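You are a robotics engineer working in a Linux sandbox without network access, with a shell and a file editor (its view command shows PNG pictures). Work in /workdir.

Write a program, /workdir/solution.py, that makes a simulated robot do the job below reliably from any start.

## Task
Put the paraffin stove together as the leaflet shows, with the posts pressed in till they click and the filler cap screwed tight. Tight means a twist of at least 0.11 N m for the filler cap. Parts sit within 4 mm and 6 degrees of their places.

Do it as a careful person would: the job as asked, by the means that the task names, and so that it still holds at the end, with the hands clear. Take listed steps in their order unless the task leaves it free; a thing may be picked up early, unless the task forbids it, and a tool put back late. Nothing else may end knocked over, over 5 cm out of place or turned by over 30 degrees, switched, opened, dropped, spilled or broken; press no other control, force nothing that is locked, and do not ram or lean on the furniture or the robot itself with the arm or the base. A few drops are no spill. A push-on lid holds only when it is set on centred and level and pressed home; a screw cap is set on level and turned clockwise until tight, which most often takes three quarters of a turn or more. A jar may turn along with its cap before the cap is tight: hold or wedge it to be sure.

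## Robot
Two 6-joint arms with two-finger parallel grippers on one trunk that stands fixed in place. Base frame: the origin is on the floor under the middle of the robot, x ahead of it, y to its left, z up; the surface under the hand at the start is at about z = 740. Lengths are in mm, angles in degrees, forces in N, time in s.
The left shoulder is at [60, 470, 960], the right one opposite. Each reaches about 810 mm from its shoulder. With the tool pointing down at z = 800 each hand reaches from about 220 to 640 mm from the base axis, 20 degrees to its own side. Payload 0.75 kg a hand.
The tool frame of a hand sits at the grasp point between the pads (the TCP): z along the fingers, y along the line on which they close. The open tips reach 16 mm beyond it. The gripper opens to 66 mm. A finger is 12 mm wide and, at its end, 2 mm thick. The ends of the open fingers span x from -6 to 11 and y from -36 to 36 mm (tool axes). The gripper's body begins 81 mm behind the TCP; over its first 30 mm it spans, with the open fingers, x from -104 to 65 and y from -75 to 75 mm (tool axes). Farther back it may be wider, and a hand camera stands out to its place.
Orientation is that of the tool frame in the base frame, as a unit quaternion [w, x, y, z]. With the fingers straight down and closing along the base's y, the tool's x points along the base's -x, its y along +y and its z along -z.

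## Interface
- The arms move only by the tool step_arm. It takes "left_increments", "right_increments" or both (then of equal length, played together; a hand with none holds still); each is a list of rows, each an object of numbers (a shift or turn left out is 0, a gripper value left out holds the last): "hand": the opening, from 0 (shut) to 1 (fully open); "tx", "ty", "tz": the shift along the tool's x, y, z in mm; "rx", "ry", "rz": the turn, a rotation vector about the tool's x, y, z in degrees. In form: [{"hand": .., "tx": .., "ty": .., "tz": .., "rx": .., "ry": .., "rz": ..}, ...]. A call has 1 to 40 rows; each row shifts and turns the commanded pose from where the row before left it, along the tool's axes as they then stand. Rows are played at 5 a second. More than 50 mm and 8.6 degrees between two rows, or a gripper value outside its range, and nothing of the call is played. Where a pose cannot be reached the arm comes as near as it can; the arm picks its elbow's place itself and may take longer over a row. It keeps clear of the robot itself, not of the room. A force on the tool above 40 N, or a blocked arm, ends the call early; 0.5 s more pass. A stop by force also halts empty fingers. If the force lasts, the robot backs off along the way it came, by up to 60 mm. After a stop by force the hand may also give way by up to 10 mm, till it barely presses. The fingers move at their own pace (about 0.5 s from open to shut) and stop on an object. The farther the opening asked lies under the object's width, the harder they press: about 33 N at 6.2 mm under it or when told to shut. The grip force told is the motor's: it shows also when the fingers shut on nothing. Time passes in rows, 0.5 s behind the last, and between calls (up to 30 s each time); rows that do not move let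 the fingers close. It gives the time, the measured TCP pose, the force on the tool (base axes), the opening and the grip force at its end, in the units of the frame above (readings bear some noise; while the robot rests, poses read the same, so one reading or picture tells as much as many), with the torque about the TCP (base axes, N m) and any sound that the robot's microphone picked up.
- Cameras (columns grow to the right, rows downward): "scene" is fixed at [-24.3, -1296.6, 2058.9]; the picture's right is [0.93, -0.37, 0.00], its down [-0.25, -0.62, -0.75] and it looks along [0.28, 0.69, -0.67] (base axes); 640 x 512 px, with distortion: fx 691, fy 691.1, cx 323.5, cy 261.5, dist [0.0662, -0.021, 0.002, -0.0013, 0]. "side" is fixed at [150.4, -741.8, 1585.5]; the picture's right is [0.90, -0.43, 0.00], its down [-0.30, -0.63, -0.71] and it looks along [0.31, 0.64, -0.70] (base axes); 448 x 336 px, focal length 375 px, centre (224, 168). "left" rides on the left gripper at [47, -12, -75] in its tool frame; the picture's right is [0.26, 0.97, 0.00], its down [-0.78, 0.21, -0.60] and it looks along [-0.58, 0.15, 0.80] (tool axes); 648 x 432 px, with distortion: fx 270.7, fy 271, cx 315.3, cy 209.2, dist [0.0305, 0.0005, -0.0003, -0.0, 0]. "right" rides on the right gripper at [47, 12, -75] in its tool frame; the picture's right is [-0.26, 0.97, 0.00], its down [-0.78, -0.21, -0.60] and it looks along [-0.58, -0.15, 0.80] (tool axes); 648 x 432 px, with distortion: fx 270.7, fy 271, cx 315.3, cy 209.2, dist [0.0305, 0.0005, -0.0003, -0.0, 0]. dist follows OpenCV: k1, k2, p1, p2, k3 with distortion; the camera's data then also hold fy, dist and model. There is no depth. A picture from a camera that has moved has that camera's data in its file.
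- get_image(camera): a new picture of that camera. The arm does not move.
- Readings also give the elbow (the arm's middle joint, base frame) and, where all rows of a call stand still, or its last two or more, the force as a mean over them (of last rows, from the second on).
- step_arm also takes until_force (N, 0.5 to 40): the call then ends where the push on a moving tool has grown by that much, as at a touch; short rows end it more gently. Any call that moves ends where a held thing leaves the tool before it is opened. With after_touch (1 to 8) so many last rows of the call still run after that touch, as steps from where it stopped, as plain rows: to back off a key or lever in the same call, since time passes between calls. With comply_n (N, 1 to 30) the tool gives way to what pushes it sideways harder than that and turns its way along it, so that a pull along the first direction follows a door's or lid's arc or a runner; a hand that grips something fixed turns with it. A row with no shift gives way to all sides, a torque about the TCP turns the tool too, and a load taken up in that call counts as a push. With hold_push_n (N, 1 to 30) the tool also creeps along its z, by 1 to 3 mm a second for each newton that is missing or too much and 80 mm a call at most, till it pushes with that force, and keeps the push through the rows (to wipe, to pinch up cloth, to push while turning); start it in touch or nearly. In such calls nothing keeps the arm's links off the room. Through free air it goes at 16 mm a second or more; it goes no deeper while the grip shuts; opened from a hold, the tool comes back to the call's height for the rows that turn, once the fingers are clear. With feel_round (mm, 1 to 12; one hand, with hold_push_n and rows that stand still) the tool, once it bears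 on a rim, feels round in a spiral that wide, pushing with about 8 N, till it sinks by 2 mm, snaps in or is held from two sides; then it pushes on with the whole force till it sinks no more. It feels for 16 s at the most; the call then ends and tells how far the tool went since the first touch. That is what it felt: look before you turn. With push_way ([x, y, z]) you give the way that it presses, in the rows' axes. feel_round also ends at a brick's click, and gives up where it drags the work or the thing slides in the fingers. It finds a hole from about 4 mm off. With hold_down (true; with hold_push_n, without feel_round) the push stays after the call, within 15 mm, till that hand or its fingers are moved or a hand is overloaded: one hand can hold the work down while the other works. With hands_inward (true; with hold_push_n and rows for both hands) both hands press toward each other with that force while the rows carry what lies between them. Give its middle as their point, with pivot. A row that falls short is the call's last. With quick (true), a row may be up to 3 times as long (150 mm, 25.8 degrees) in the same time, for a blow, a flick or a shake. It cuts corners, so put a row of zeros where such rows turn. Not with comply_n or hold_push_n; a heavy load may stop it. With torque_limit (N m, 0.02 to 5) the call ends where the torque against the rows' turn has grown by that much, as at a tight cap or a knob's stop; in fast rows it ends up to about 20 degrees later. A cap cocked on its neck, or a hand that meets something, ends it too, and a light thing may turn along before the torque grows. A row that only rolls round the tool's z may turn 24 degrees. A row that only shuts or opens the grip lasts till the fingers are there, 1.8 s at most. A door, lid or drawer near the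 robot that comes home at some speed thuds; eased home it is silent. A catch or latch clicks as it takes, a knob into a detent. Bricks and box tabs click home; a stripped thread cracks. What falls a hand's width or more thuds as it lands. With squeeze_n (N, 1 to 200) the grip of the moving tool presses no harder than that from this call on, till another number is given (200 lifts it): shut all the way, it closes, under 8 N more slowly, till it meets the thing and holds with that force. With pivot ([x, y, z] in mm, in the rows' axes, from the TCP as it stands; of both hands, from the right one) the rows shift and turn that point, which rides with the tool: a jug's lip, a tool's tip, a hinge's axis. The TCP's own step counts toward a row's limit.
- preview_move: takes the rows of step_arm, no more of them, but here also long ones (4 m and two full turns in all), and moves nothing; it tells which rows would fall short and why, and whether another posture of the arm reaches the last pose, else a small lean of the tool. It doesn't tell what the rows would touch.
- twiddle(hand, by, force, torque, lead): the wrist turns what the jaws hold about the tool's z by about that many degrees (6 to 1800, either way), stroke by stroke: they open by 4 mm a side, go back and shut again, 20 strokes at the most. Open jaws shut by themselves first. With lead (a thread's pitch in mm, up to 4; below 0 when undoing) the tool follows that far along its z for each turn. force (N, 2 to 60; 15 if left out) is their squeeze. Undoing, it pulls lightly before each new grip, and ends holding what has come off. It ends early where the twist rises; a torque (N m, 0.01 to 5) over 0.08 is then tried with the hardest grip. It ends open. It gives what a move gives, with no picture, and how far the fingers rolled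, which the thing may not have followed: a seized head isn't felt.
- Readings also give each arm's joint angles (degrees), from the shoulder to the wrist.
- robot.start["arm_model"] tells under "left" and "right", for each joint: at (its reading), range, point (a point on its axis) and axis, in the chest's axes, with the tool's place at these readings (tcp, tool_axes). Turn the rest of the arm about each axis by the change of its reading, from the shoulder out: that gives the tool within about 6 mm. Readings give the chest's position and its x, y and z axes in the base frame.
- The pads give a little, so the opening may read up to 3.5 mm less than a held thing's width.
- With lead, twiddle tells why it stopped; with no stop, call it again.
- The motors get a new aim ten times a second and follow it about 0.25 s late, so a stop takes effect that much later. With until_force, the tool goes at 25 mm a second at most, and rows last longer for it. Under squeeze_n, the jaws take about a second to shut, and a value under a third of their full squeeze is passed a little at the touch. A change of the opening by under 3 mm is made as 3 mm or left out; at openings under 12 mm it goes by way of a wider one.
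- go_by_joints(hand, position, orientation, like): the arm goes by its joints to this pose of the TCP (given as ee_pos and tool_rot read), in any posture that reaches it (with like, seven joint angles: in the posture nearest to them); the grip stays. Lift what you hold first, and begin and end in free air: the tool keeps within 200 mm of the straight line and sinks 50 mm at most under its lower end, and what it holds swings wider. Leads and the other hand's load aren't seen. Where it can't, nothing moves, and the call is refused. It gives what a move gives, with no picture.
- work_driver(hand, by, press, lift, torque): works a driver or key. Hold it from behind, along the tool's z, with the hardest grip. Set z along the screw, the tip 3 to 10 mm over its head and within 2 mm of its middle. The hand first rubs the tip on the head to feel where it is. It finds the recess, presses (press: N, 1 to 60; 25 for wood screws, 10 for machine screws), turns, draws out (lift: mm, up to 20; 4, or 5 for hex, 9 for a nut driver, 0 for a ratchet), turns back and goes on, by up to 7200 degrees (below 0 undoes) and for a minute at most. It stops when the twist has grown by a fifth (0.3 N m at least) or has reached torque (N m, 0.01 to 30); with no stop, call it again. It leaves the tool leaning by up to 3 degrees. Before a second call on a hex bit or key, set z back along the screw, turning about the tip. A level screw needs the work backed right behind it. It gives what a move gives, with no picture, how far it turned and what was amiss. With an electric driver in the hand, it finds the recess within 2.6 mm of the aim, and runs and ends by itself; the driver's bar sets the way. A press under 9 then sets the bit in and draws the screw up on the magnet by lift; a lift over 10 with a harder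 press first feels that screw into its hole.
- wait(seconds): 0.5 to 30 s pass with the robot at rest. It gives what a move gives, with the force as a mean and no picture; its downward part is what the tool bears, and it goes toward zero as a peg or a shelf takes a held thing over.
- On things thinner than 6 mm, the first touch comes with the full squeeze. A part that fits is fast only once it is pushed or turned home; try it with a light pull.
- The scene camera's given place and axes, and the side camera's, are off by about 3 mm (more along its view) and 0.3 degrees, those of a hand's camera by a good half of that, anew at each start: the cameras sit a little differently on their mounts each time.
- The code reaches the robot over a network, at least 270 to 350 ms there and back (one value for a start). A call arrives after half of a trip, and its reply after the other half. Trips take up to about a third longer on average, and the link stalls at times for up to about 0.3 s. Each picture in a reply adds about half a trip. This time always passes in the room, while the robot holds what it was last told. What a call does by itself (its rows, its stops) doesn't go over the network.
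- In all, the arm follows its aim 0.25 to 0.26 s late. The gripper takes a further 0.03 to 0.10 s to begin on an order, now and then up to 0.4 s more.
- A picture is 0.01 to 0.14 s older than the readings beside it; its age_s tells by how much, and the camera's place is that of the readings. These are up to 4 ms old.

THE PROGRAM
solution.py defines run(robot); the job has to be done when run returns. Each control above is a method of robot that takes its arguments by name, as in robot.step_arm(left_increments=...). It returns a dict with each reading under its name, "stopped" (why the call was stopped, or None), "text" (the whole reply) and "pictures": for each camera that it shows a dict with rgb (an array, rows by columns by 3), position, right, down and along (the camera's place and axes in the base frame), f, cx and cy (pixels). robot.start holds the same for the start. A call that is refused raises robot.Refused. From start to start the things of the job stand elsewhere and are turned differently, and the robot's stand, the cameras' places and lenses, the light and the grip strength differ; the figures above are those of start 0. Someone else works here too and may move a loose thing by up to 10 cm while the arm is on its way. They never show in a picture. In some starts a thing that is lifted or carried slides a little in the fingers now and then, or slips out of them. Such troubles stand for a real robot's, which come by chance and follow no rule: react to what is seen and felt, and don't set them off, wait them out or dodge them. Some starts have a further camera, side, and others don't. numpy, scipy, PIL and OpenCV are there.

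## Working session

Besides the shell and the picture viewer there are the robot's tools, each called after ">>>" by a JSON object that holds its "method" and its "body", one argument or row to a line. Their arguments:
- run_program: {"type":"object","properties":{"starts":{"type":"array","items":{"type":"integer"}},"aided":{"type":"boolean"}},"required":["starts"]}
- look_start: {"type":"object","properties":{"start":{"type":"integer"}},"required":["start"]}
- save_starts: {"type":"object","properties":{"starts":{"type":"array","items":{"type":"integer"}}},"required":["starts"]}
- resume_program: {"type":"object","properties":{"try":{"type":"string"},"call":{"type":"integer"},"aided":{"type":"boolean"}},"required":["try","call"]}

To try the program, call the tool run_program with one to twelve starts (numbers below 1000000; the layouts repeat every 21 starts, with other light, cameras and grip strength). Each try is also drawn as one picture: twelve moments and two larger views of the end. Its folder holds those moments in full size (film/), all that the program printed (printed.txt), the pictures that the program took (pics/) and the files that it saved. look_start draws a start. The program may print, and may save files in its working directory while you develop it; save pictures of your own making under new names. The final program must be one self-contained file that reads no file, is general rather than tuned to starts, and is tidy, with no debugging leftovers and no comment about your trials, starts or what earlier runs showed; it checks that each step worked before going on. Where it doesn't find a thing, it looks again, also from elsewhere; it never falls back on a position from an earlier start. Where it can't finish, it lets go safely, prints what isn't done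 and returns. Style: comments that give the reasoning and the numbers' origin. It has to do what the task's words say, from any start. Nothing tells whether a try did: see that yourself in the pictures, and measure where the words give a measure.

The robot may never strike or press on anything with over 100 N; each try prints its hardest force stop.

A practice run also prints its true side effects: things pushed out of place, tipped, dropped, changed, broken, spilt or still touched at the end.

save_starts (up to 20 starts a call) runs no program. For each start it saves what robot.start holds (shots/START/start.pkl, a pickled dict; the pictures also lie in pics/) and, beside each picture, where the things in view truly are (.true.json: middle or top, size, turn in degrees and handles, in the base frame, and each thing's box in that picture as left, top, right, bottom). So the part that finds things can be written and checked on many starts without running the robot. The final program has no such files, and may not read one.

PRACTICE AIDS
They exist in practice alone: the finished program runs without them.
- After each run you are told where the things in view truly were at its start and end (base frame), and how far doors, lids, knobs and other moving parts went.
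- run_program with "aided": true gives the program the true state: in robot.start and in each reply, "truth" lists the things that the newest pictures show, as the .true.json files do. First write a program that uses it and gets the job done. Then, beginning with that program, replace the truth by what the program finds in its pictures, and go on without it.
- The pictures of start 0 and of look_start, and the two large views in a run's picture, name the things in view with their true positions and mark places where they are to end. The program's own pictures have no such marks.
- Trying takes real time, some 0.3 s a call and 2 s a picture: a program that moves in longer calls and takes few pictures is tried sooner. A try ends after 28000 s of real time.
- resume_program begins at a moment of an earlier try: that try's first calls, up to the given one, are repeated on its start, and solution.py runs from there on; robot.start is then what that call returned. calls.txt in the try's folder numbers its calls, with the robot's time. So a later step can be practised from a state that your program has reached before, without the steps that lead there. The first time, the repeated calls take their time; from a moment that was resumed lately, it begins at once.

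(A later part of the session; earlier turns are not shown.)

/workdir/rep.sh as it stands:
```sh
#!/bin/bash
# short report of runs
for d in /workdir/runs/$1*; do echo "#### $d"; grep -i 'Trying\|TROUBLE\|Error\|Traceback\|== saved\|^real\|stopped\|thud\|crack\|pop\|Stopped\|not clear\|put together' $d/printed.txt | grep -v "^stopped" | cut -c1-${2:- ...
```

>>> {"method": "run_program", "body": {
  "starts": [9,10,11,12]
}}

```text
start 9: the program ran to its end; ended at 1147 s after 567 calls; force stops 0; side effects: none; picture: runs/044_start9/film.png
truly, at the start (base frame, mm): stove tank middle [475.0, 24.0, 790.0], turned -88.0 degrees; wick middle [570.0, 318.0, 803.0], turned -90.0 degrees; wick middle [570.0, 284.0, 803.0], turned -90.0 degrees; wick middle [570.0, 250.0, 803.0], turned -90.0 degrees; wick middle [570.0, 216.0, 803.0], turned -90.0 degrees; wick middle [606.0, 318.0, 803.0], turned -90.0 degrees; wick middle [606.0, 284.0, 803.0], turned -90.0 degrees; wick middle [606.0, 250.0, 803.0], turned -90.0 degrees; wick middle [606.0, 216.0, 803.0], turned -90.0 degrees; narrow sleeve middle [392.0, -159.0, 780.0], turned -62.0 degrees; wide sleeve middle [562.0, -364.0, 780.0], turned -93.0 degrees; heat jacket middle [551.0, -193.0, 780.0], turned -92.0 degrees; flame spreader middle [286.0, -127.0, 752.0], turned -85.0 degrees; drip plate middle [412.0, 324.0, 748.0], turned -90.0 degrees; pot support middle [356.0, -335.0, 756.0], turned -98.0 degrees; post middle [617.0, 457.0, 814.0], turned -83.0 degrees
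truly, at the end (base frame, mm): stove tank middle [476.0, 24.0, 790.0], turned -87.0 degrees; wick middle [511.0, 40.0, 803.0], turned -90.0 degrees; wick middle [488.0, 59.0, 803.0], turned -92.0 degrees; wick middle [460.0, 58.0, 803.0], turned -42.0 degrees; wick middle [441.0, 7.0, 803.0], turned -107.0 degrees; wick middle [492.0, -10.0, 803.0], turned -72.0 degrees; wick middle [512.0, 11.0, 803.0], turned -119.0 degrees; narrow sleeve middle [477.0, 24.0, 872.0], turned -99.0 degrees; wide sleeve middle [476.0, 26.0, 872.0], turned -124.0 degrees; heat jacket middle [477.0, 24.0, 872.0], turned -111.0 degrees; flame spreader middle [477.0, 23.0, 916.0], turned 138.0 degrees; drip plate middle [475.0, 25.0, 926.0], turned -87.0 degrees; pot support middle [477.0, 27.0, 937.0], turned -174.0 degrees; post middle [574.0, 29.0, 864.0], turned -47.0 degrees; post middle [423.0, 106.0, 864.0], turned -66.0 degrees; post middle [431.0, -64.0, 864.0], turned -161.0 degrees
.56]
held post [-0.56  0.17 -1.58  0.59 -0.52 -0.51] [0.45, 0.63, 0.63, 0.45] [468.66  23.71   2.51]
  [497] !! step_arm None ['heard: snap']
  lower -0.3,2.6,9.5 -0.9,-0.4,7.3 -0.1,3.3,1.9 -1.4,1.0,0.7 1.6,-0.3,1.6 -0.5,-1.7,1.2 0.6,1.4,0.3 -1.0,0.1,-1.1 1.2,-0.6,-0.6 0.5,-2.3,-1.7 -0.5,-2.7,-5.5 0.2,-0.5,-15.3 1.1,-1.1,-15.3/2 1.5,-2.2,-16.5/6 z 1.5 tilt 0.7 [-0.7 -0.1  7.8]
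pressed [-0.7 -0.1  7.8] [ 1.47 -2.21  1.5 ] ['snap']
== saved s4 at call 499 t=1019.1
plan drip plate left 14.9 6.0 [ -2.  33. 118. -13.  26.  -5.] [-40.  39.  64.  -4.  70. -56.]
miss [-1.6   0.53  3.64] [-0.05 -0.82  0.25  0.64  0.62 -0.91] [ 0.13 -1.02 -0.24 -0.09]
miss [-1.31  0.36 -0.43] [-0.02 -0.46  0.38  0.43  0.15 -0.65] [ 0.06 -0.96 -0.28 -0.12]
grasp [ 1.75  1.68 -3.07] opening 2.7 [0.55, 0.54]
hangs [ 0.25  0.11  1.88 -1.85 -2.69  5.42] [0.59, 0.58]
held drip plate [-0.04 -0.47 -0.38 -2.02  0.67  5.81] [0.33, 0.4, 0.4, 0.29] [468.6   23.52   2.54]
held drip plate [-0.04 -0.58 -0.38 -1.83  0.28  5.9 ] [0.34, 0.46, 0.48, 0.34] [468.8   23.42   2.51]
  lower 0.6,0.2,5.8y-0.1 -0.4,-0.4,1.9y-0.1 0.2,0.4,-0.6y0.0 -0.7,0.1,-3.2y0.0 0.2,-1.0,-6.1y0.0 1.2,-0.2,-7.5y0.0 -2.2,1.9,-14.3 z -0.3 tilt 1.5 [-2.   1.5 -2.9]
held drip plate [-0.03 -0.46 -0.61 -0.37 -0.02  5.69] [0.39, 0.51, 0.53, 0.38] [468.68  23.38   2.48]
  highest side [-1.09  1.9   1.96] 1.6
check drip plate [-0.7   1.66  0.94  0.17 -0.32  0.42] [0.37, 0.53, 0.59, 0.35]
== saved s5 at call 532 t=1075.2
plan pot support right -2.4 42.0 [  10.   51.   91.   39.   64. -140.] [45. 46. 59.  3. 30. -1.]
miss [-0.5  -0.   -0.52] [ 0.04 -0.07  0.22  0.02 -0.29  0.  ] [ 0.07 -0.27 -0.09  0.15]
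grasp [0.09 0.49 0.64] opening 57.5 [0.3, 0.31]
hangs [ 1.75  0.89 -2.86  1.62 -1.5   1.09] [0.43, 0.44]
held pot support [ 0.94  0.92 -1.84  2.32  0.51  0.58] [0.24, 0.15, 0.32, 0.07] [468.55  23.55   2.49]
  lower -0.2,-2.7,4.1y0.5 -1.8,-1.9,2.0y0.9 -1.8,-1.4,0.7y0.9 -0.7,2.0,3.0y1.3 1.9,0.3,2.9y0.7 -1.3,1.5,1.2y1.0 0.4,-0.4,0.8y0.7 0.5,-0.1,-0.9y0.7 0.3,0.2,-3.0y0.6 -0.5,0.6,-6.1y0.9 -0.2,1.1,-8.1y0.9 0.2,-0.5,-9.6y0.8 0.7,-0.5,-10.2/4y0.8 1.3,0.2,-10.6/3y0.7 1.3,1.1,-11.1/8 z -0.1 tilt 1.1 [ 1.3 -0.8  5.2]
   evidence pot support 1 1 25.2 best 20.8
held pot support [-0.24  1.78 -0.42  1.55  1.31  0.31] [0.24, 0.27, 0.32, 0.04] [468.5   23.45   2.43]
  highest side [ 1.59  2.69 -0.12] 0.8
check pot support [  0.66   2.33  -0.57  -1.01  -0.42 -86.71] [0.21, 0.3, 0.3, 0.13]
== saved s6 at call 564 t=1134.2
real 1448s cpu 76s calls 568

start 10: the program ran to its end; ended at 1397 s after 666 calls; force stops 0; side effects: none; picture: runs/044_start10/film.png
truly, at the start (base frame, mm): stove tank middle [501.0, 43.0, 790.0], turned -91.0 degrees; wick middle [561.0, 317.0, 803.0], turned -95.0 degrees; wick middle [558.0, 283.0, 803.0], turned -95.0 degrees; wick middle [555.0, 249.0, 803.0], turned -95.0 degrees; wick middle [552.0, 216.0, 803.0], turned -95.0 degrees; wick middle [597.0, 314.0, 803.0], turned -95.0 degrees; wick middle [594.0, 280.0, 803.0], turned -95.0 degrees; wick middle [591.0, 246.0, 803.0], turned -95.0 degrees; wick middle [588.0, 212.0, 803.0], turned -95.0 degrees; narrow sleeve middle [442.0, -159.0, 780.0], turned -95.0 degrees; wide sleeve middle [560.0, -389.0, 780.0], turned -103.0 degrees; heat jacket middle [610.0, -203.0, 780.0], turned -103.0 degrees; flame spreader middle [292.0, -146.0, 752.0], turned -96.0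 degrees; drip plate middle [370.0, 307.0, 748.0], turned -91.0 degrees; pot support middle [354.0, -324.0, 756.0], turned -88.0 degrees; post middle [687.0, 441.0, 814.0], turned -102.0 degrees
truly, at the end (base frame, mm): stove tank middle [494.0, 53.0, 790.0], turned -94.0 degrees; wick middle [530.0, 65.0, 803.0], turned -64.0 degrees; narrow sleeve middle [494.0, 52.0, 872.0], turned -180.0 degrees; wide sleeve middle [493.0, 51.0, 872.0], turned 8.0 degrees; heat jacket middle [493.0, 53.0, 872.0], turned -45.0 degrees; flame spreader middle [494.0, 53.0, 916.0], turned 35.0 degrees; drip plate middle [494.0, 54.0, 926.0], turned 146.0 degrees; pot support middle [495.0, 55.0, 937.0], turned 178.0 degrees; post middle [439.0, -28.0, 864.0], turned -136.0 degrees; post middle [451.0, 141.0, 864.0], turned 154.0 degrees; post middle [592.0, 47.0, 864.0], turned 152.0 degrees; filler cap middle [399.0, 60.0, 805.0], turned -50.0 degrees; wick block middle [575.0, 269.0, 760.0], turned -96.0 degrees; post block middle [680.0, 409.0, 760.0], turned -102.0 degrees
idence pot support 0.15 1 0.0 best 3.0
   evidence pot support 0.15 1 0.0 best 3.0
   evidence pot support 0.15 1 -1.9 best 3.0
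   evidence pot support 0.15 1 -4.3 best 3.0
   evidence pot support 0.15 1 -10.4 best 3.0
   evidence pot support 0.15 1 -19.4 best 3.0
   evidence pot support 0.15 1 -14.2 best 3.0
   evidence pot support 0.15 1 -24.2 best 3.0
   evidence pot support 1 -1 38.9 best 3.0
  guess pot support [506.69  32.46 917.92] 0.0 38.9 [497.44  58.77 925.13] 3.0
plan pot support right -4.1 50.0 [46. 51. 52. -2. 25. -1.] [45. 49. 56. -3. 25.  4.]
   evidence tank 0.15 1 -9.1 best 3.0
   evidence tank 1 1 18.4 best 3.0
   evidence pot support 0.15 1 -1.4 best 3.0
Trying again, as the pot support is not where it should be.
   evidence pot support 0.15 1 -4.1 best 3.0
   evidence pot support 0.15 1 -20.0 best 3.0
   evidence pot support 1 1 44.1 best 3.0
  guess pot support [487.13  51.1  918.01] 0.0 44.1 [497.01  58.65 924.85] 3.0
   evidence pot support 0.15 1 0.0 best 3.0
   evidence pot support 0.15 1 0.0 best 3.0
   evidence pot support 0.15 1 -1.5 best 3.0
   evidence pot support 0.15 1 -10.4 best 3.0
   evidence pot support 0.15 1 -11.3 best 3.0
   evidence pot support 0.15 1 -11.9 best 3.0
   evidence pot support 0.15 1 -9.2 best 3.0
   evidence pot support 0.15 1 -10.2 best 3.0
   evidence pot support 0.15 1 -24.0 best 3.0
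   evidence pot support 0.15 1 -14.2 best 3.0
   evidence pot support 0.15 1 -13.9 best 3.0
   evidence pot support 1 1 44.1 best 3.0
  guess pot support [487.76  66.95 918.09] 0.0 44.1 [497.08  58.75 924.86] 3.0
plan pot support right -4.4 50.0 [46. 51. 52. -2. 25. -1.] [46. 49. 56. -5. 25.  7.]
miss [-0.43 -0.01  0.53] [-0.01 -0.06 -0.04  0.28  0.2  -0.45] [ 0.27 -0.33 -0.05  0.  ]
grasp [-0.58  0.03 -0.6 ] opening 57.8 [0.22, 0.22]
hangs [ 0.18  0.57 -1.86  0.98 -0.44  0.84] [0.24, 0.23]
held pot support [ 0.42  0.76  0.15  0.7   0.02 -0.1 ] [0.36, 0.11, 0.24, 0.1] [487.55  52.41  -3.11]
  lower 0.5,-1.1,3.5y0.4 -0.7,0.4,1.4y0.3 0.5,-0.8,-1.1y0.3 -1.6,0.2,-4.0y0.4 1.9,-2.1,-5.5y0.1 0.9,0.8,-7.3y0.2 -0.6,0.7,-10.2y0.3 0.7,0.1,-11.1y0.3 1.2,0.5,-11.2y0.4 1.7,1.2,-11.5/6 z -0.5 tilt 0.8 [0.2 0.1 3.8]
   evidence pot support 1 1 27.4 best 22.2
held pot support [-0.69  2.51 -0.39  0.36  0.58  0.09] [0.35, 0.19, 0.24, 0.22] [487.82  52.37  -3.67]
  highest side [0.19 2.55 0.82] 0.4
check pot support [ 0.7   1.98  0.45 -0.39 -0.12  1.25] [0.31, 0.27, 0.28, 0.31]
== saved s6 at call 664 t=1386.1
real 1849s cpu 124s calls 667

start 11: the program ran to its end; ended at 1295 s after 570 calls; force stops 0; side effects: none; picture: runs/044_start11/film.png
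truly, at the start (base frame, mm): stove tank middle [518.0, 34.0, 790.0], turned -94.0 degrees; wick middle [604.0, 319.0, 803.0], turned -91.0 degrees; wick middle [604.0, 285.0, 803.0], turned -91.0 degrees; wick middle [603.0, 251.0, 803.0], turned -91.0 degrees; wick middle [603.0, 217.0, 803.0], turned -91.0 degrees; wick middle [640.0, 318.0, 803.0], turned -91.0 degrees; wick middle [640.0, 284.0, 803.0], turned -91.0 degrees; wick middle [639.0, 250.0, 803.0], turned -91.0 degrees; wick middle [639.0, 216.0, 803.0], turned -91.0 degrees; narrow sleeve middle [298.0, -59.0, 780.0], turned -94.0 degrees; wide sleeve middle [521.0, -388.0, 780.0], turned -85.0 degrees; heat jacket middle [541.0, -213.0, 780.0], turned -97.0 degrees; flame spreader middle [302.0, -179.0, 752.0], turned -99.0 degrees; drip plate middle [380.0, 336.0, 748.0], turned -88.0 degrees; pot support middle [349.0, -333.0, 756.0], turned -91.0 degrees; post middle [554.0, 473.0, 814.0], turned -59.0 degrees
truly, at the end (base frame, mm): stove tank middle [521.0, 32.0, 790.0], turned -94.0 degrees; wick middle [508.0, 68.0, 803.0], turned -46.0 degrees; wick middle [484.0, 20.0, 803.0], turned -113.0 degrees; wick middle [487.0, 49.0, 803.0], turned -92.0 degrees; wick middle [504.0, -2.0, 803.0], turned -84.0 degrees; narrow sleeve middle [521.0, 33.0, 872.0], turned 163.0 degrees; wide sleeve middle [519.0, 33.0, 872.0], turned 61.0 degrees; heat jacket middle [522.0, 32.0, 872.0], turned -114.0 degrees; flame spreader middle [522.0, 33.0, 916.0], turned 47.0 degrees; drip plate middle [380.0, 336.0, 748.0], turned -88.0 degrees; pot support middle [349.0, -333.0, 756.0], turned -91.0 degrees; post middle [618.0, 26.0, 864.0], turned -31.0 degrees; post middle [477.0, 120.0, 864.0],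 turned -63.0 degrees; post middle [586.0, 418.0, 814.0], turned -58.0 degrees; filler cap middle [426.0, 38.0, 805.0], turned 174.0 degrees; post block middle [569.0, 445.0, 760.0], turned -58.0 degrees
441.54 740.65] 1.0
  guess post rack [568.93 442.25 739.85] 0.0 108.2 [568.34 441.69 739.85] 0.0
  guess post rack [569.48 441.27 739.86] 0.0 108.6 [568.44 441.5  739.86] 0.0
  guess post rack [568.79 441.51 739.86] 0.0 108.3 [568.3  441.57 739.86] 0.0
plan post left 10.4 44.0 [  7.  52.  66. -42.  68. 113.] [-59.  54.  53.  35.  35. -36.]
   evidence post rack 0.15 1 0.0 best 3.0
Trying again, as the post rack is not where it should be.
  guess post rack [568.03 441.54 739.89] 0.0 110.9 [568.35 441.93 740.59] 1.0
  guess post rack [569.03 442.23 739.89] 0.0 110.7 [568.61 442.11 739.89] 0.0
  guess post rack [568.85 441.59 739.89] 0.0 111.3 [568.59 442.02 739.89] 0.0
  guess post rack [568.85 441.82 739.88] 0.0 110.9 [568.57 442.03 739.89] 0.0
plan post left 10.4 44.0 [  7.  52.  67. -42.  67. 114.] [-59.  54.  53.  35.  35. -36.]
   evidence post rack 0.15 1 0.0 best 3.0
Trying again, as the post rack is not where it should be.
  guess post rack [568.59 442.02 739.89] 0.0 110.6 [568.03 441.78 740.41] 1.0
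  guess post rack [569.15 442.3  739.88] 0.0 109.2 [568.42 441.93 739.88] 0.0
  guess post rack [568.91 441.63 739.88] 0.0 109.6 [568.39 441.84 739.89] 0.0
  guess post rack [568.91 441.44 739.88] 0.0 110.6 [568.39 441.84 739.89] 0.0
plan post left 10.3 44.0 [  7.  52.  67. -42.  67. 114.] [-59.  54.  52.  35.  35. -36.]
   evidence post rack 0.15 1 0.0 best 3.0
Trying again, as the post rack is not where it should be.
  guess post rack [568.39 441.84 739.91] 0.0 109.5 [568.31 441.72 740.56] 1.0
  guess post rack [569.21 442.1  739.9 ] 0.0 109.9 [568.61 441.89 739.91] 0.0
  guess post rack [569.16 441.58 739.9 ] 0.0 109.9 [568.59 441.81 739.9 ] 0.0
  guess post rack [568.81 441.5  739.9 ] 0.0 110.1 [568.56 441.82 739.91] 0.0
plan post left 10.3 44.0 [  7.  52.  67. -42.  67. 114.] [-59.  54.  53.  35.  35. -36.]
   evidence post rack 0.15 1 0.0 best 3.0
Trying again, as the post rack is not where it should be.
  guess post rack [568.56 441.82 739.91] 0.0 111.0 [568.11 441.87 740.44] 1.0
  guess post rack [569.02 442.09 739.9 ] 0.0 109.8 [568.52 442.03 739.9 ] 0.0
  guess post rack [569.36 441.79 739.9 ] 0.0 109.6 [568.54 441.97 739.9 ] 0.0
  guess post rack [568.73 441.55 739.9 ] 0.0 109.9 [568.5  441.96 739.9 ] 0.0
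plan post left 10.4 44.0 [  7.  52.  65. -41.  69. 113.] [-59.  54.  53.  35.  35. -36.]
   evidence post rack 0.15 1 0.0 best 3.0
TROUBLE the post rack is not where it should be
== saved end at call 570 t=1294.0
real 1519s cpu 100s calls 571

start 12: the program ran to its end; ended at 762 s after 358 calls; force stops 0; side effects: none; picture: runs/044_start12/film.png
truly, at the start (base frame, mm): stove tank middle [489.0, 37.0, 790.0], turned -95.0 degrees; wick middle [549.0, 309.0, 803.0], turned -94.0 degrees; wick middle [547.0, 276.0, 803.0], turned -94.0 degrees; wick middle [545.0, 242.0, 803.0], turned -94.0 degrees; wick middle [543.0, 208.0, 803.0], turned -94.0 degrees; wick middle [585.0, 307.0, 803.0], turned -94.0 degrees; wick middle [583.0, 273.0, 803.0], turned -94.0 degrees; wick middle [581.0, 239.0, 803.0], turned -94.0 degrees; wick middle [579.0, 205.0, 803.0], turned -94.0 degrees; narrow sleeve middle [389.0, -193.0, 780.0], turned -87.0 degrees; wide sleeve middle [553.0, -365.0, 780.0], turned -100.0 degrees; heat jacket middle [546.0, -186.0, 780.0], turned -80.0 degrees; flame spreader middle [290.0, -161.0, 752.0], turned -77.0 degrees; drip plate middle [384.0, 342.0, 748.0], turned -90.0 degrees; pot support middle [359.0, -334.0, 756.0], turned -91.0 degrees; post middle [679.0, 378.0, 814.0], turned -107.0 degrees
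truly, at the end (base frame, mm): stove tank middle [490.0, 38.0, 790.0], turned -96.0 degrees; wick middle [527.0, 49.0, 803.0], turned -91.0 degrees; wick middle [509.0, 72.0, 803.0], turned -86.0 degrees; wick middle [479.0, 75.0, 803.0], turned -50.0 degrees; wick middle [457.0, 56.0, 803.0], turned -103.0 degrees; wick middle [453.0, 28.0, 803.0], turned -78.0 degrees; wick middle [472.0, 5.0, 803.0], turned -64.0 degrees; wick middle [500.0, 2.0, 803.0], turned -62.0 degrees; wick middle [524.0, 20.0, 803.0], turned -117.0 degrees; narrow sleeve middle [491.0, 39.0, 872.0], turned 65.0 degrees; wide sleeve middle [634.0, -266.0, 787.0], turned -23.0 degrees; heat jacket middle [545.0, -184.0, 780.0], turned -80.0 degrees; flame spreader middle [290.0, -161.0, 752.0], turned -77.0 degrees; drip plate middle [384.0, 342.0, 748.0], turned -90.0 degrees; pot support middle [359.0, -334.0, 756.0], turned -91.0 degrees; post middle [679.0, 378.0, 814.0], turned -107.0 degrees
 lower -0.9,-1.1,4.9 -1.2,-1.0,4.6 -0.4,0.2,4.8 0.3,1.0,3.0 0.7,1.5,0.7 0.0,-1.4,-4.2 0.9,0.3,-4.8/8 z 1.2 tilt 0.3 [1.6 0.  9.1]
check narrow sleeve [  0.48   0.47   0.66  -0.22  -0.04 159.88] [0.21, 0.46, 0.46, 0.2]
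plan wide sleeve right 3.9 38.0 [ 26.  54.  69. -42.  55. 106.] [53. 53. 51.  3. 36.  4.]
miss [0.04 0.95 0.71] [ 0.18 -0.21  0.45 -0.7  -0.42  0.85] [ 0.18 -0.11 -0.02 -0.18]
grasp [ 0.31  1.43 -0.98] opening 1.2 [0.34, 0.34]
hangs [-1.3   1.01 -0.05  1.37 -0.03 -1.63] [0.3, 0.3]
  [343] !! step_arm stopped in row 9 (right hand): the held thing left the tool; the commanded pose is now the measured one ['heard: thud', 'stopped in row 9 (right hand): the held thing left the tool; the commanded pose is now the measured one']
Trying again, as stopped in row 9 (right hand): the held thing left the tool; the commanded pose is now the measured one.
   evidence wide sleeve 0.15 1 -27.7 best 3.0
   evidence wide sleeve 0.15 1 0.0 best 3.0
   evidence wide sleeve 0.15 1 -24.7 best 3.0
   evidence wide sleeve 0.15 1 -26.9 best 3.0
   evidence wide sleeve 0.15 1 -29.0 best 3.0
   evidence wide sleeve 0.15 1 -24.5 best 3.0
   evidence wide sleeve 0.15 1 -28.7 best 3.0
   evidence wide sleeve 0.15 1 -25.2 best 3.0
   evidence wide sleeve 0.15 1 -25.7 best 3.0
   evidence wide sleeve 0.15 1 -26.8 best 3.0
   evidence wide sleeve 0.15 1 -25.1 best 3.0
   evidence wide sleeve 0.15 1 -25.7 best 3.0
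   evidence wide sleeve 0.15 1 -25.3 best 3.0
   evidence wide sleeve 0.15 1 -26.0 best 3.0
   evidence wide sleeve 0.15 1 -26.6 best 3.0
  guess wide sleeve [ 628.61 -268.23  738.28] 90.0 39.0 [ 612.04 -304.86  786.28] 90.0
plan wide sleeve right -inf
plan wide sleeve left -inf
Trying again, as there is no way to handle the wide sleeve.
plan wide sleeve right -inf
plan wide sleeve left -inf
Trying again, as there is no way to handle the wide sleeve.
plan wide sleeve right -inf
plan wide sleeve left -inf
Trying again, as there is no way to handle the wide sleeve.
plan wide sleeve right -inf
plan wide sleeve left -inf
Trying again, as there is no way to handle the wide sleeve.
plan wide sleeve right -inf
plan wide sleeve left -inf
Trying again, as there is no way to handle the wide sleeve.
plan wide sleeve right -inf
plan wide sleeve left -inf
Trying again, as there is no way to handle the wide sleeve.
plan wide sleeve right -inf
plan wide sleeve left -inf
TROUBLE there is no way to handle the wide sleeve
== saved end at call 358 t=761.2
real 906s cpu 75s calls 359
```

```bash
cd /workdir && ./rep.sh 044 220; ls runs/044_start12 runs/044_start12/film
```

```text
#### /workdir/runs/044_start10
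s0@50 s1@105 s2@308 Trying again, as the heat jacket is not where it should be.
  [423] !! step_arm stopped in row 8 (right hand): the held thing left the tool; the commanded pose is now the measured one ['heard: thud', 'stopped in row 8 (right hand): the held thing left the tool; the commanded pose
Trying again, as stopped in row 8 (right hand): the held thing left the tool; the commanded pose is now the measured one.
s3@462 s4@547 s5@585   [607] !! step_arm stopped in row 2 (right hand): the held thing left the tool; the commanded pose is now the measured one ['stopped in row 2 (right hand): the held thing left the tool; the commanded pose is now the mea
Trying again, as stopped in row 2 (right hand): the held thing left the tool; the commanded pose is now the measured one.
Trying again, as the pot support is not where it should be.
s6@664 real 1849s cpu 124s calls 667
#### /workdir/runs/044_start11
s0@50 s1@110 s2@312 s3@425 Trying again, as the post rack is not where it should be.
Trying again, as the post rack is not where it should be.
Trying again, as the post rack is not where it should be.
Trying again, as the post rack is not where it should be.
Trying again, as the post rack is not where it should be.
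Trying again, as the post rack is not where it should be.
Trying again, as the post rack is not where it should be.
TROUBLE the post rack is not where it should be
end@570 real 1519s cpu 100s calls 571
#### /workdir/runs/044_start12
s0@50 s1@106 s2@310   [343] !! step_arm stopped in row 9 (right hand): the held thing left the tool; the commanded pose is now the measured one ['heard: thud', 'stopped in row 9 (right hand): the held thing left the tool; the commanded pose
Trying again, as stopped in row 9 (right hand): the held thing left the tool; the commanded pose is now the measured one.
Trying again, as there is no way to handle the wide sleeve.
Trying again, as there is no way to handle the wide sleeve.
Trying again, as there is no way to handle the wide sleeve.
Trying again, as there is no way to handle the wide sleeve.
Trying again, as there is no way to handle the wide sleeve.
Trying again, as there is no way to handle the wide sleeve.
TROUBLE there is no way to handle the wide sleeve
end@358 real 906s cpu 75s calls 359
#### /workdir/runs/044_start9
s0@50 s1@105 s2@308 s3@417 s4@499 s5@532 s6@564 real 1448s cpu 76s calls 568
runs/044_start12:
calls.txt
film
film.png
log.pkl
pics
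printed.txt
solution.py
state_end.pkl
state_s0.pkl
state_s1.pkl
state_s2.pkl

runs/044_start12/film:
00_0s.png
01_32s.png
02_72s.png
03_103s.png
04_142s.png
05_176s.png
06_252s.png
07_317s.png
08_394s.png
09_487s.png
10_670s.png
11_762s.png
```

View /workdir/runs/044_start12/film.png

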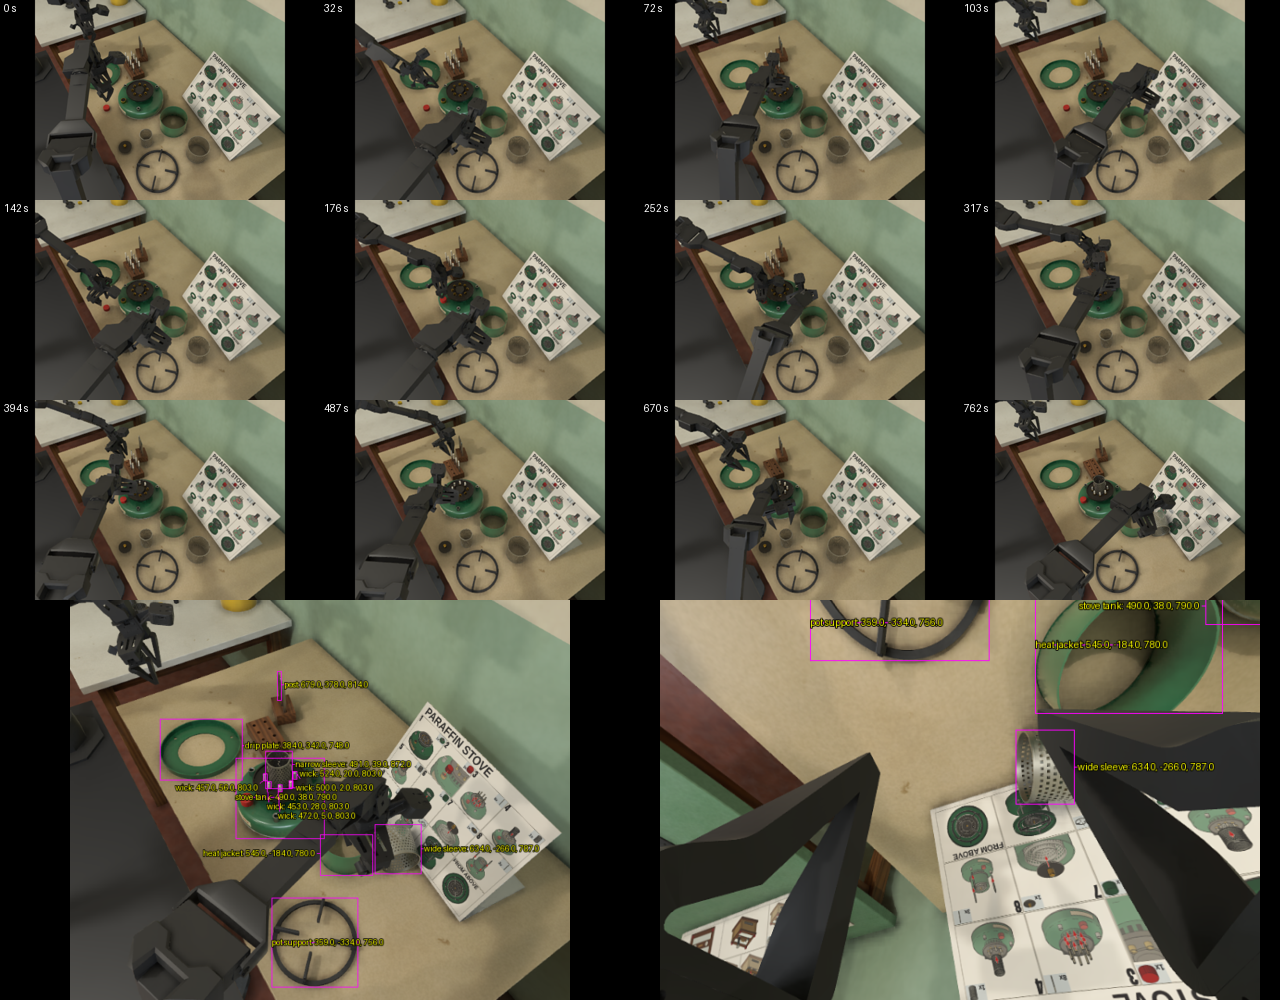

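```bash
cd /workdir && grep -v "evidence" runs/044_start10/printed.txt | sed -n '/saved s2/,$p' | cut -c1-260
```

```text
== saved s2 at call 308 t=636.7
plan narrow sleeve right 11.5 38.0 [  26.   56.   67.   39.   70. -121.] [50. 58. 44. -2. 38.  3.]
miss [-0.08  2.45  2.03] [ 0.34 -0.07 -0.44 -0.27  0.2   0.3 ] [ 0.42 -0.48 -0.1   0.02]
miss [-1.17 -0.48 -0.81] [ 0.17 -0.05  0.03 -0.1   0.08  0.17] [ 0.41 -0.48 -0.1   0.02]
grasp [-0.1   1.43  0.58] opening 57.1 [0.52, 0.52]
held narrow sleeve [-1.3   0.47 -0.73  0.09 -0.04 -0.04] [0.3, 0.39, 0.39, 0.31] [497.09  43.61  -1.63]
held narrow sleeve [-1.36  0.49 -0.7   0.11 -0.14 -0.03] [0.3, 0.36, 0.36, 0.28] [497.11  43.57  -1.65]
  lower 0.2,-0.5,12.5 -0.3,-1.4,6.7 -1.1,0.6,3.2 0.5,-0.6,1.9 -0.8,0.0,-0.9 0.9,0.9,-1.9 1.5,1.0,-4.0/6 z 2.0 tilt 0.3 [-1.7 -1.1  6.8]
check narrow sleeve [  0.44  -0.01   0.69   0.02  -0.1  -79.8 ] [0.29, 0.5, 0.5, 0.25]
plan wide sleeve right 2.8 38.0 [ 25.  53.  70. -46.  53. 101.] [53. 56. 46.  6. 39. -9.]
miss [ 0.87 -0.9   0.06] [-0.2  -0.14  0.21 -0.04 -0.53 -0.4 ] [ 0.4  -0.24 -0.11  0.18]
grasp [-0.9   0.29  0.51] opening 1.4 [0.41, 0.41]
hangs [-3.07  0.89  0.61  0.99 -0.86 -2.  ] [0.34, 0.32]
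making room for right
held wide sleeve [-2.68  0.99  0.66  1.19 -0.47 -2.15] [0.19, 0.39, 0.39, 0.19] [497.45  43.22  -1.62]
held wide sleeve [-2.68  1.05  0.55  1.17 -0.57 -2.16] [0.28, 0.36, 0.37, 0.27] [497.33  43.18  -1.54]
  lower -2.3,0.9,13.5 0.2,-1.9,7.8 -1.2,0.1,7.5 1.1,0.5,8.0 -0.1,1.2,7.0 0.7,-0.4,5.5 -0.1,-0.2,2.3 -0.5,0.6,-0.7 -0.1,0.5,-2.6 -0.6,-0.3,-5.1 -0.8,1.6,-5.7 0.7,1.0,-8.0 1.1,2.1,-8.3/10 z 0.7 tilt 0.8 [ 0.4  1.2 10.7]
held wide sleeve [-2.8   1.07  0.59  1.46 -0.13 -2.31] [0.29, 0.41, 0.41, 0.26] [497.4   43.31  -1.62]
  highest side [1.34 0.97 0.63] 0.1
check wide sleeve [  1.22   0.01   0.73  -0.19   0.13 111.17] [0.27, 0.42, 0.42, 0.26]
plan heat jacket right 1.7 38.0 [ 37.  57.  64. -35.  27.  53.] [54. 55. 47.  4. 37. -6.]
Trying again, as the heat jacket is not where it should be.
  guess heat jacket [ 552.77 -249.54  737.45] 0.0 91.4 [ 552.72 -249.4   737.44] 0.0
  guess heat jacket [ 552.21 -249.74  737.45] 0.0 92.4 [ 552.61 -249.43  737.44] 0.0
  guess heat jacket [ 552.21 -249.56  737.45] 0.0 92.2 [ 552.62 -249.41  737.44] 0.0
plan heat jacket right 1.5 38.0 [ 38.  49.  79. -49.  28.  76.] [54. 56. 46.  4. 38. -6.]
miss [-2.02  0.33 -1.55] [ 0.04 -0.09  0.41  0.22 -0.36 -0.1 ] [ 0.34 -0.3  -0.04  0.19]
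miss [-0.85  0.03 -0.37] [ 0.05 -0.13  0.43  0.04 -0.34 -0.19] [ 0.32 -0.24 -0.05  0.16]
grasp [ 1.33  0.26 -0.26] opening 1.0 [0.32, 0.31]
hangs [ 0.05 -1.03  0.29  0.26  2.39  0.05] [0.2, 0.21]
making room for right
held heat jacket [-1.06 -0.49  0.55  1.01 -0.41 -0.2 ] [0.32, 0.36, 0.39, 0.3] [497.66  43.27  -1.64]
held heat jacket [-1.4  -0.34  1.    1.21 -0.61 -0.33] [0.33, 0.36, 0.41, 0.28] [497.67  43.37  -1.61]
  lower -2.2,-1.5,11.4 0.8,0.0,10.5 -0.7,0.7,7.7 0.6,-0.2,5.5 -1.6,0.2,0.9 0.3,-0.1,0.4 0.8,0.4,-1.6 0.3,-0.2,-6.3 1.1,0.5,-6.6/3 1.5,1.1,-6.8/6 z 0.2 tilt 0.7 [-1.7 -2.4  5.6]
held heat jacket [-1.5  -0.27  0.96  1.33 -0.72 -0.36] [0.23, 0.32, 0.34, 0.16] [497.76  43.73  -1.46]
  highest side [1.59 0.17 0.1 ] 0.6
check heat jacket [ 1.18  0.67  0.63 -0.06 -0.12 59.34] [0.26, 0.49, 0.51, 0.15]
plan flame spreader right 3.9 40.0 [  47.   62.   65.   16.   88. -159.] [50. 54. 46. -1. 37.  2.]
miss [-0.84  1.09  2.22] [ 0.3  -0.6   0.42 -0.21 -0.39  0.16] [ 0.37 -0.37  0.07  0.13]
miss [0.94 1.1  1.02] [ 0.19 -0.44  0.08 -0.16 -0.29  0.21] [ 0.3  -0.36  0.04  0.12]
grasp [ 0.6  -0.57 -1.82] opening 12.6 [0.41, 0.41]
  [423] !! step_arm stopped in row 8 (right hand): the held thing left the tool; the commanded pose is now the measured one ['heard: thud', 'stopped in row 8 (right hand): the held thing left the tool; the commanded pose is now the measured one']
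Trying again, as stopped in row 8 (right hand): the held thing left the tool; the commanded pose is now the measured one.
  guess flame spreader [ 286.25 -146.53  738.13] 0.0 129.1 [ 286.45 -148.76  737.55] 1.0
  guess flame spreader [ 284.75 -151.46  738.15] 0.0 132.5 [ 286.38 -150.79  737.73] 1.0
  guess flame spreader [ 284.78 -151.49  756.15] 0.0 106.0 [ 286.77 -150.71  737.97] 1.0
  guess flame spreader [ 284.82 -151.52  774.15] 0.0 106.2 [ 286.7  -150.75  739.06] 1.0
  guess flame spreader [ 284.84 -151.54  792.11] 0.0 15.7 [ 269.34 -154.39  773.49] 9.0
  guess flame spreader [ 286.73 -151.63  738.14] 0.0 129.1 [ 286.67 -150.98  738.14] 0.0
  guess flame spreader [ 286.41 -151.45  738.15] 0.0 129.7 [ 286.64 -150.95  738.15] 0.0
  guess flame spreader [ 285.92 -151.33  738.15] 0.0 130.3 [ 286.57 -150.98  738.14] 0.0
plan flame spreader right 3.9 39.0 [ 63.  61.  67. -16.  86. 160.] [50. 54. 47. -1. 37.  2.]
miss [-0.14  0.65  1.94] [ 0.11 -0.34  0.15 -0.09 -0.05  0.01] [ 0.13 -0.15  0.07 -0.02]
grasp [-0.67 -0.27 -2.34] opening 12.9 [0.25, 0.25]
held flame spreader [-0.2   0.11 -0.5  -0.05 -0.8  -0.04] [0.23, 0.25, 0.31, 0.23] [497.27  43.43  -1.48]
  lower -0.3,-0.3,11.0 -0.5,-0.5,8.0 -0.0,0.1,5.9 -0.5,-0.5,2.2 -0.6,-0.2,0.1 0.3,0.6,-5.1 0.5,1.0,-5.2/4 0.8,1.3,-5.2/5 z 0.8 tilt 0.3 [-0.1 -0.4  6.2]
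check flame spreader [  0.86   0.62   0.11  -0.98  -1.85 139.76] [0.33, 0.33, 0.44, 0.23]
== saved s3 at call 462 t=965.7
plan post left 2.0 38.0 [-19.  68.  33.  38.  72. -84.] [-38.  61.  37.  -3.  43.   7.]
miss [ 0.42 -3.39  2.26] [-0.29 -0.43  0.46  0.14 -0.56 -0.07] [ 0.1  -0.52 -0.07  0.04]
miss [ 1.31 -1.42  3.25] [-0.22 -0.14 -0.55 -0.08  0.07 -0.13] [ 0.08 -0.6  -0.08 -0.  ]
miss [ 1.23  1.99 -1.51] [ 0.02  0.01 -0.18  0.16 -0.42  0.08] [ 0.08 -0.63 -0.08 -0.02]
grasp [1.73 0.38 2.41] opening 8.2 [0.58, 0.59]
held post [ 0.45  0.   -1.38  0.11 -0.02 -0.08] [0.69, 0.64, 0.66, 0.68] [496.81  43.59  -1.66]
  lower -3.5,1.7,1.3 -1.6,0.5,4.3 -0.4,-0.4,4.5 -0.6,-0.2,1.6 -0.3,0.4,-4.1 1.4,0.1,-8.4 0.0,0.0,-14.6 1.6,-1.4,-15.2/4 2.8,-2.6,-15.3/3 3.3,-3.3,-15.6/7 z 2.4 tilt 1.2 [ 4.1 -2.5  8.2]
   press [ 0.82 -2.69  2.36] 140.9 [ 4.1 -2.5  8.2] []
   press [ 0.3  -2.49  2.08] 141.1 [ 2.7 -3.6 13.3] []
  [487] !! step_arm None ['heard: snap']
pressed [ 7.3 -5.8 14.5] [ 2.27 -1.02  1.2 ] ['snap']
plan post left 7.8 32.0 [-15.  67.  32.  31.  72. -77.] [-41.  29.  90.  -1.  27.   4.]
miss [-0.32 -2.02 -1.45] [-0.14 -0.1   0.44 -0.1  -0.43  0.17] [ 0.2  -0.56 -0.05  0.01]
miss [-0.31 -0.33 -2.32] [-0.2   0.04  0.59  0.36 -0.51 -0.59] [ 0.21 -0.47 -0.05 -0.03]
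grasp [2.25 0.12 1.81] opening 8.5 [0.56, 0.56]
held post [-0.01  0.15 -1.69  0.17 -0.44 -0.12] [0.46, 0.52, 0.52, 0.46] [496.89  43.13  -1.79]
  lower -2.4,1.6,10.8 -1.5,0.1,8.6 1.1,1.8,5.5 -1.9,-0.7,4.0 1.2,-0.9,4.5 1.0,1.1,3.1 -1.1,-0.1,2.2 0.1,1.1,1.5 -0.4,-1.7,1.4 1.1,0.4,-1.3 -0.8,-0.7,-4.0 -0.1,0.4,-14.0 0.7,0.1,-14.9/2 2.8,-1.4,-15.5/5 z 2.5 tilt 0.6 [-1.   0.   5.5]
   press [ 1.65 -0.57  2.51] 148.0 [-1.   0.   5.5] []
   press [ 2.17 -0.56  2.25] 147.7 [ 0.7 -0.6  9.6] []
  [516] !! step_arm None ['heard: snap']
pressed [ 0.1  0.  15.7] [ 2.58 -0.94  1.1 ] ['snap']
plan post left 12.0 38.0 [-2. 50. 67.  0. 23.  2.] [-58.  51.  55.  24.  40. -37.]
miss [ 0.14 -2.34  1.4 ] [-0.22 -0.04 -0.28  0.01  0.47 -0.05] [ 0.28 -0.55 -0.07 -0.01]
miss [-0.06  1.72 -0.6 ] [-0.    0.03 -0.14  0.39  0.25 -0.37] [ 0.29 -0.57 -0.07 -0.02]
grasp [0.48 1.51 0.26] opening 8.5 [0.55, 0.55]
making room for left
held post [ 0.06  0.33 -1.28  0.91  0.08 -0.69] [0.66, 0.68, 0.68, 0.66] [497.05  43.45  -1.83]
  lower -0.7,2.1,10.2 0.0,0.8,9.8 -1.0,0.5,5.4 1.7,0.9,4.9 0.2,-0.7,4.2 0.3,-1.3,2.6 1.3,0.3,0.6 -0.6,-1.0,-0.4 0.3,-1.2,-2.5 -0.2,0.1,-7.0 0.7,0.5,-12.8 0.3,0.4,-15.4 1.7,-2.1,-15.7/8 z 2.3 tilt 0.9 [ 1.1 -1.8  8.3]
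   press [-0.23 -1.69  2.28] 141.3 [ 1.1 -1.8  8.3] []
  [545] !! step_arm None ['heard: snap']
pressed [ 2.2 -4.3 11.7] [ 1.76 -1.36  1.27] ['snap']
== saved s4 at call 547 t=1134.2
plan drip plate left 14.4 6.0 [-47.  43.  96.   7.  42. -38.] [-44.  37.  68.  -0.  68.  91.]
making room for left
miss [-0.98  1.63 -0.13] [-0.   -0.11  0.29  0.16  0.05 -0.33] [ 0.13 -0.41 -0.08 -0.03]
miss [-1.32 -0.17 -0.34] [ 0.02 -0.1   0.29 -0.41 -0.07  0.44] [ 0.12 -0.36 -0.09 -0.06]
grasp [ 0.19 -1.15 -3.41] opening 3.1 [0.54, 0.53]
hangs [-0.53  0.03 -0.23  0.6  -0.16  1.68] [0.61, 0.61]
held drip plate [-0.3   0.17 -0.06  1.26 -0.86  2.06] [0.51, 0.32, 0.4, 0.47] [497.4   43.09  -2.25]
held drip plate [-0.07  0.24  0.04  1.34 -1.02  2.27] [0.49, 0.25, 0.35, 0.47] [497.3   42.91  -2.31]
  lower 0.4,0.6,9.2y0.2 0.6,0.6,6.3y0.2 0.0,0.3,3.0y0.2 -0.4,0.7,-0.7y0.2 0.0,-0.8,-4.1y-0.1 0.9,0.6,-4.9y-0.1 -0.1,1.1,-7.3y-0.1 -1.2,-0.1,-8.9 z 5.1 tilt 0.7 [ 0.4 -1.  -1.3]
held drip plate [ 0.02  0.31 -0.36  1.43 -0.94  2.  ] [0.5, 0.37, 0.42, 0.47] [497.23  43.19  -2.14]
  highest side [-1.12  0.19  4.17] 1.5
check drip plate [  -0.67    0.57    1.71    0.01    0.03 -120.02] [0.47, 0.43, 0.44, 0.43]
== saved s5 at call 585 t=1206.2
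plan pot support right -3.5 48.0 [  12.   57.   83.   39.   75. -147.] [45. 49. 56. -2. 24.  4.]
miss [-2.21  1.66  0.3 ] [ 0.35 -0.44  0.67  0.07 -0.59  0.11] [ 0.24 -0.51 -0.04 -0.03]
miss [ 0.39  0.75 -0.3 ] [ 0.26 -0.23  0.35  0.12 -0.52  0.16] [ 0.2  -0.46 -0.06 -0.06]
grasp [-0.01 -0.68  0.31] opening 57.8 [0.2, 0.19]
hangs [ 0.16  0.29 -1.11  0.76 -1.64  0.41] [0.24, 0.24]
held pot support [-1.19  0.48  0.22  0.31 -0.76 -0.14] [0.34, 0.16, 0.21, 0.22] [496.3   42.7   -2.31]
  [607] !! step_arm stopped in row 2 (right hand): the held thing left the tool; the commanded pose is now the measured one ['stopped in row 2 (right hand): the held thing left the tool; the commanded pose is now the measured one']
Trying again, as stopped in row 2 (right hand): the held thing left the tool; the commanded pose is now the measured one.
  guess pot support [496.5   42.3  917.89] 0.0 40.6 [497.41  58.46 924.64] 3.0
  guess pot support [506.69  32.46 917.92] 0.0 38.9 [497.44  58.77 925.13] 3.0
plan pot support right -4.1 50.0 [46. 51. 52. -2. 25. -1.] [45. 49. 56. -3. 25.  4.]
Trying again, as the pot support is not where it should be.
  guess pot support [487.13  51.1  918.01] 0.0 44.1 [497.01  58.65 924.85] 3.0
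  guess pot support [487.76  66.95 918.09] 0.0 44.1 [497.08  58.75 924.86] 3.0
plan pot support right -4.4 50.0 [46. 51. 52. -2. 25. -1.] [46. 49. 56. -5. 25.  7.]
miss [-0.43 -0.01  0.53] [-0.01 -0.06 -0.04  0.28  0.2  -0.45] [ 0.27 -0.33 -0.05  0.  ]
grasp [-0.58  0.03 -0.6 ] opening 57.8 [0.22, 0.22]
hangs [ 0.18  0.57 -1.86  0.98 -0.44  0.84] [0.24, 0.23]
held pot support [ 0.42  0.76  0.15  0.7   0.02 -0.1 ] [0.36, 0.11, 0.24, 0.1] [487.55  52.41  -3.11]
  lower 0.5,-1.1,3.5y0.4 -0.7,0.4,1.4y0.3 0.5,-0.8,-1.1y0.3 -1.6,0.2,-4.0y0.4 1.9,-2.1,-5.5y0.1 0.9,0.8,-7.3y0.2 -0.6,0.7,-10.2y0.3 0.7,0.1,-11.1y0.3 1.2,0.5,-11.2y0.4 1.7,1.2,-11.5/6 z -0.5 tilt 0.8 [0.2 0.1 3.8]
held pot support [-0.69  2.51 -0.39  0.36  0.58  0.09] [0.35, 0.19, 0.24, 0.22] [487.82  52.37  -3.67]
  highest side [0.19 2.55 0.82] 0.4
check pot support [ 0.7   1.98  0.45 -0.39 -0.12  1.25] [0.31, 0.27, 0.28, 0.31]
== saved s6 at call 664 t=1386.1
real 1849s cpu 124s calls 667
```

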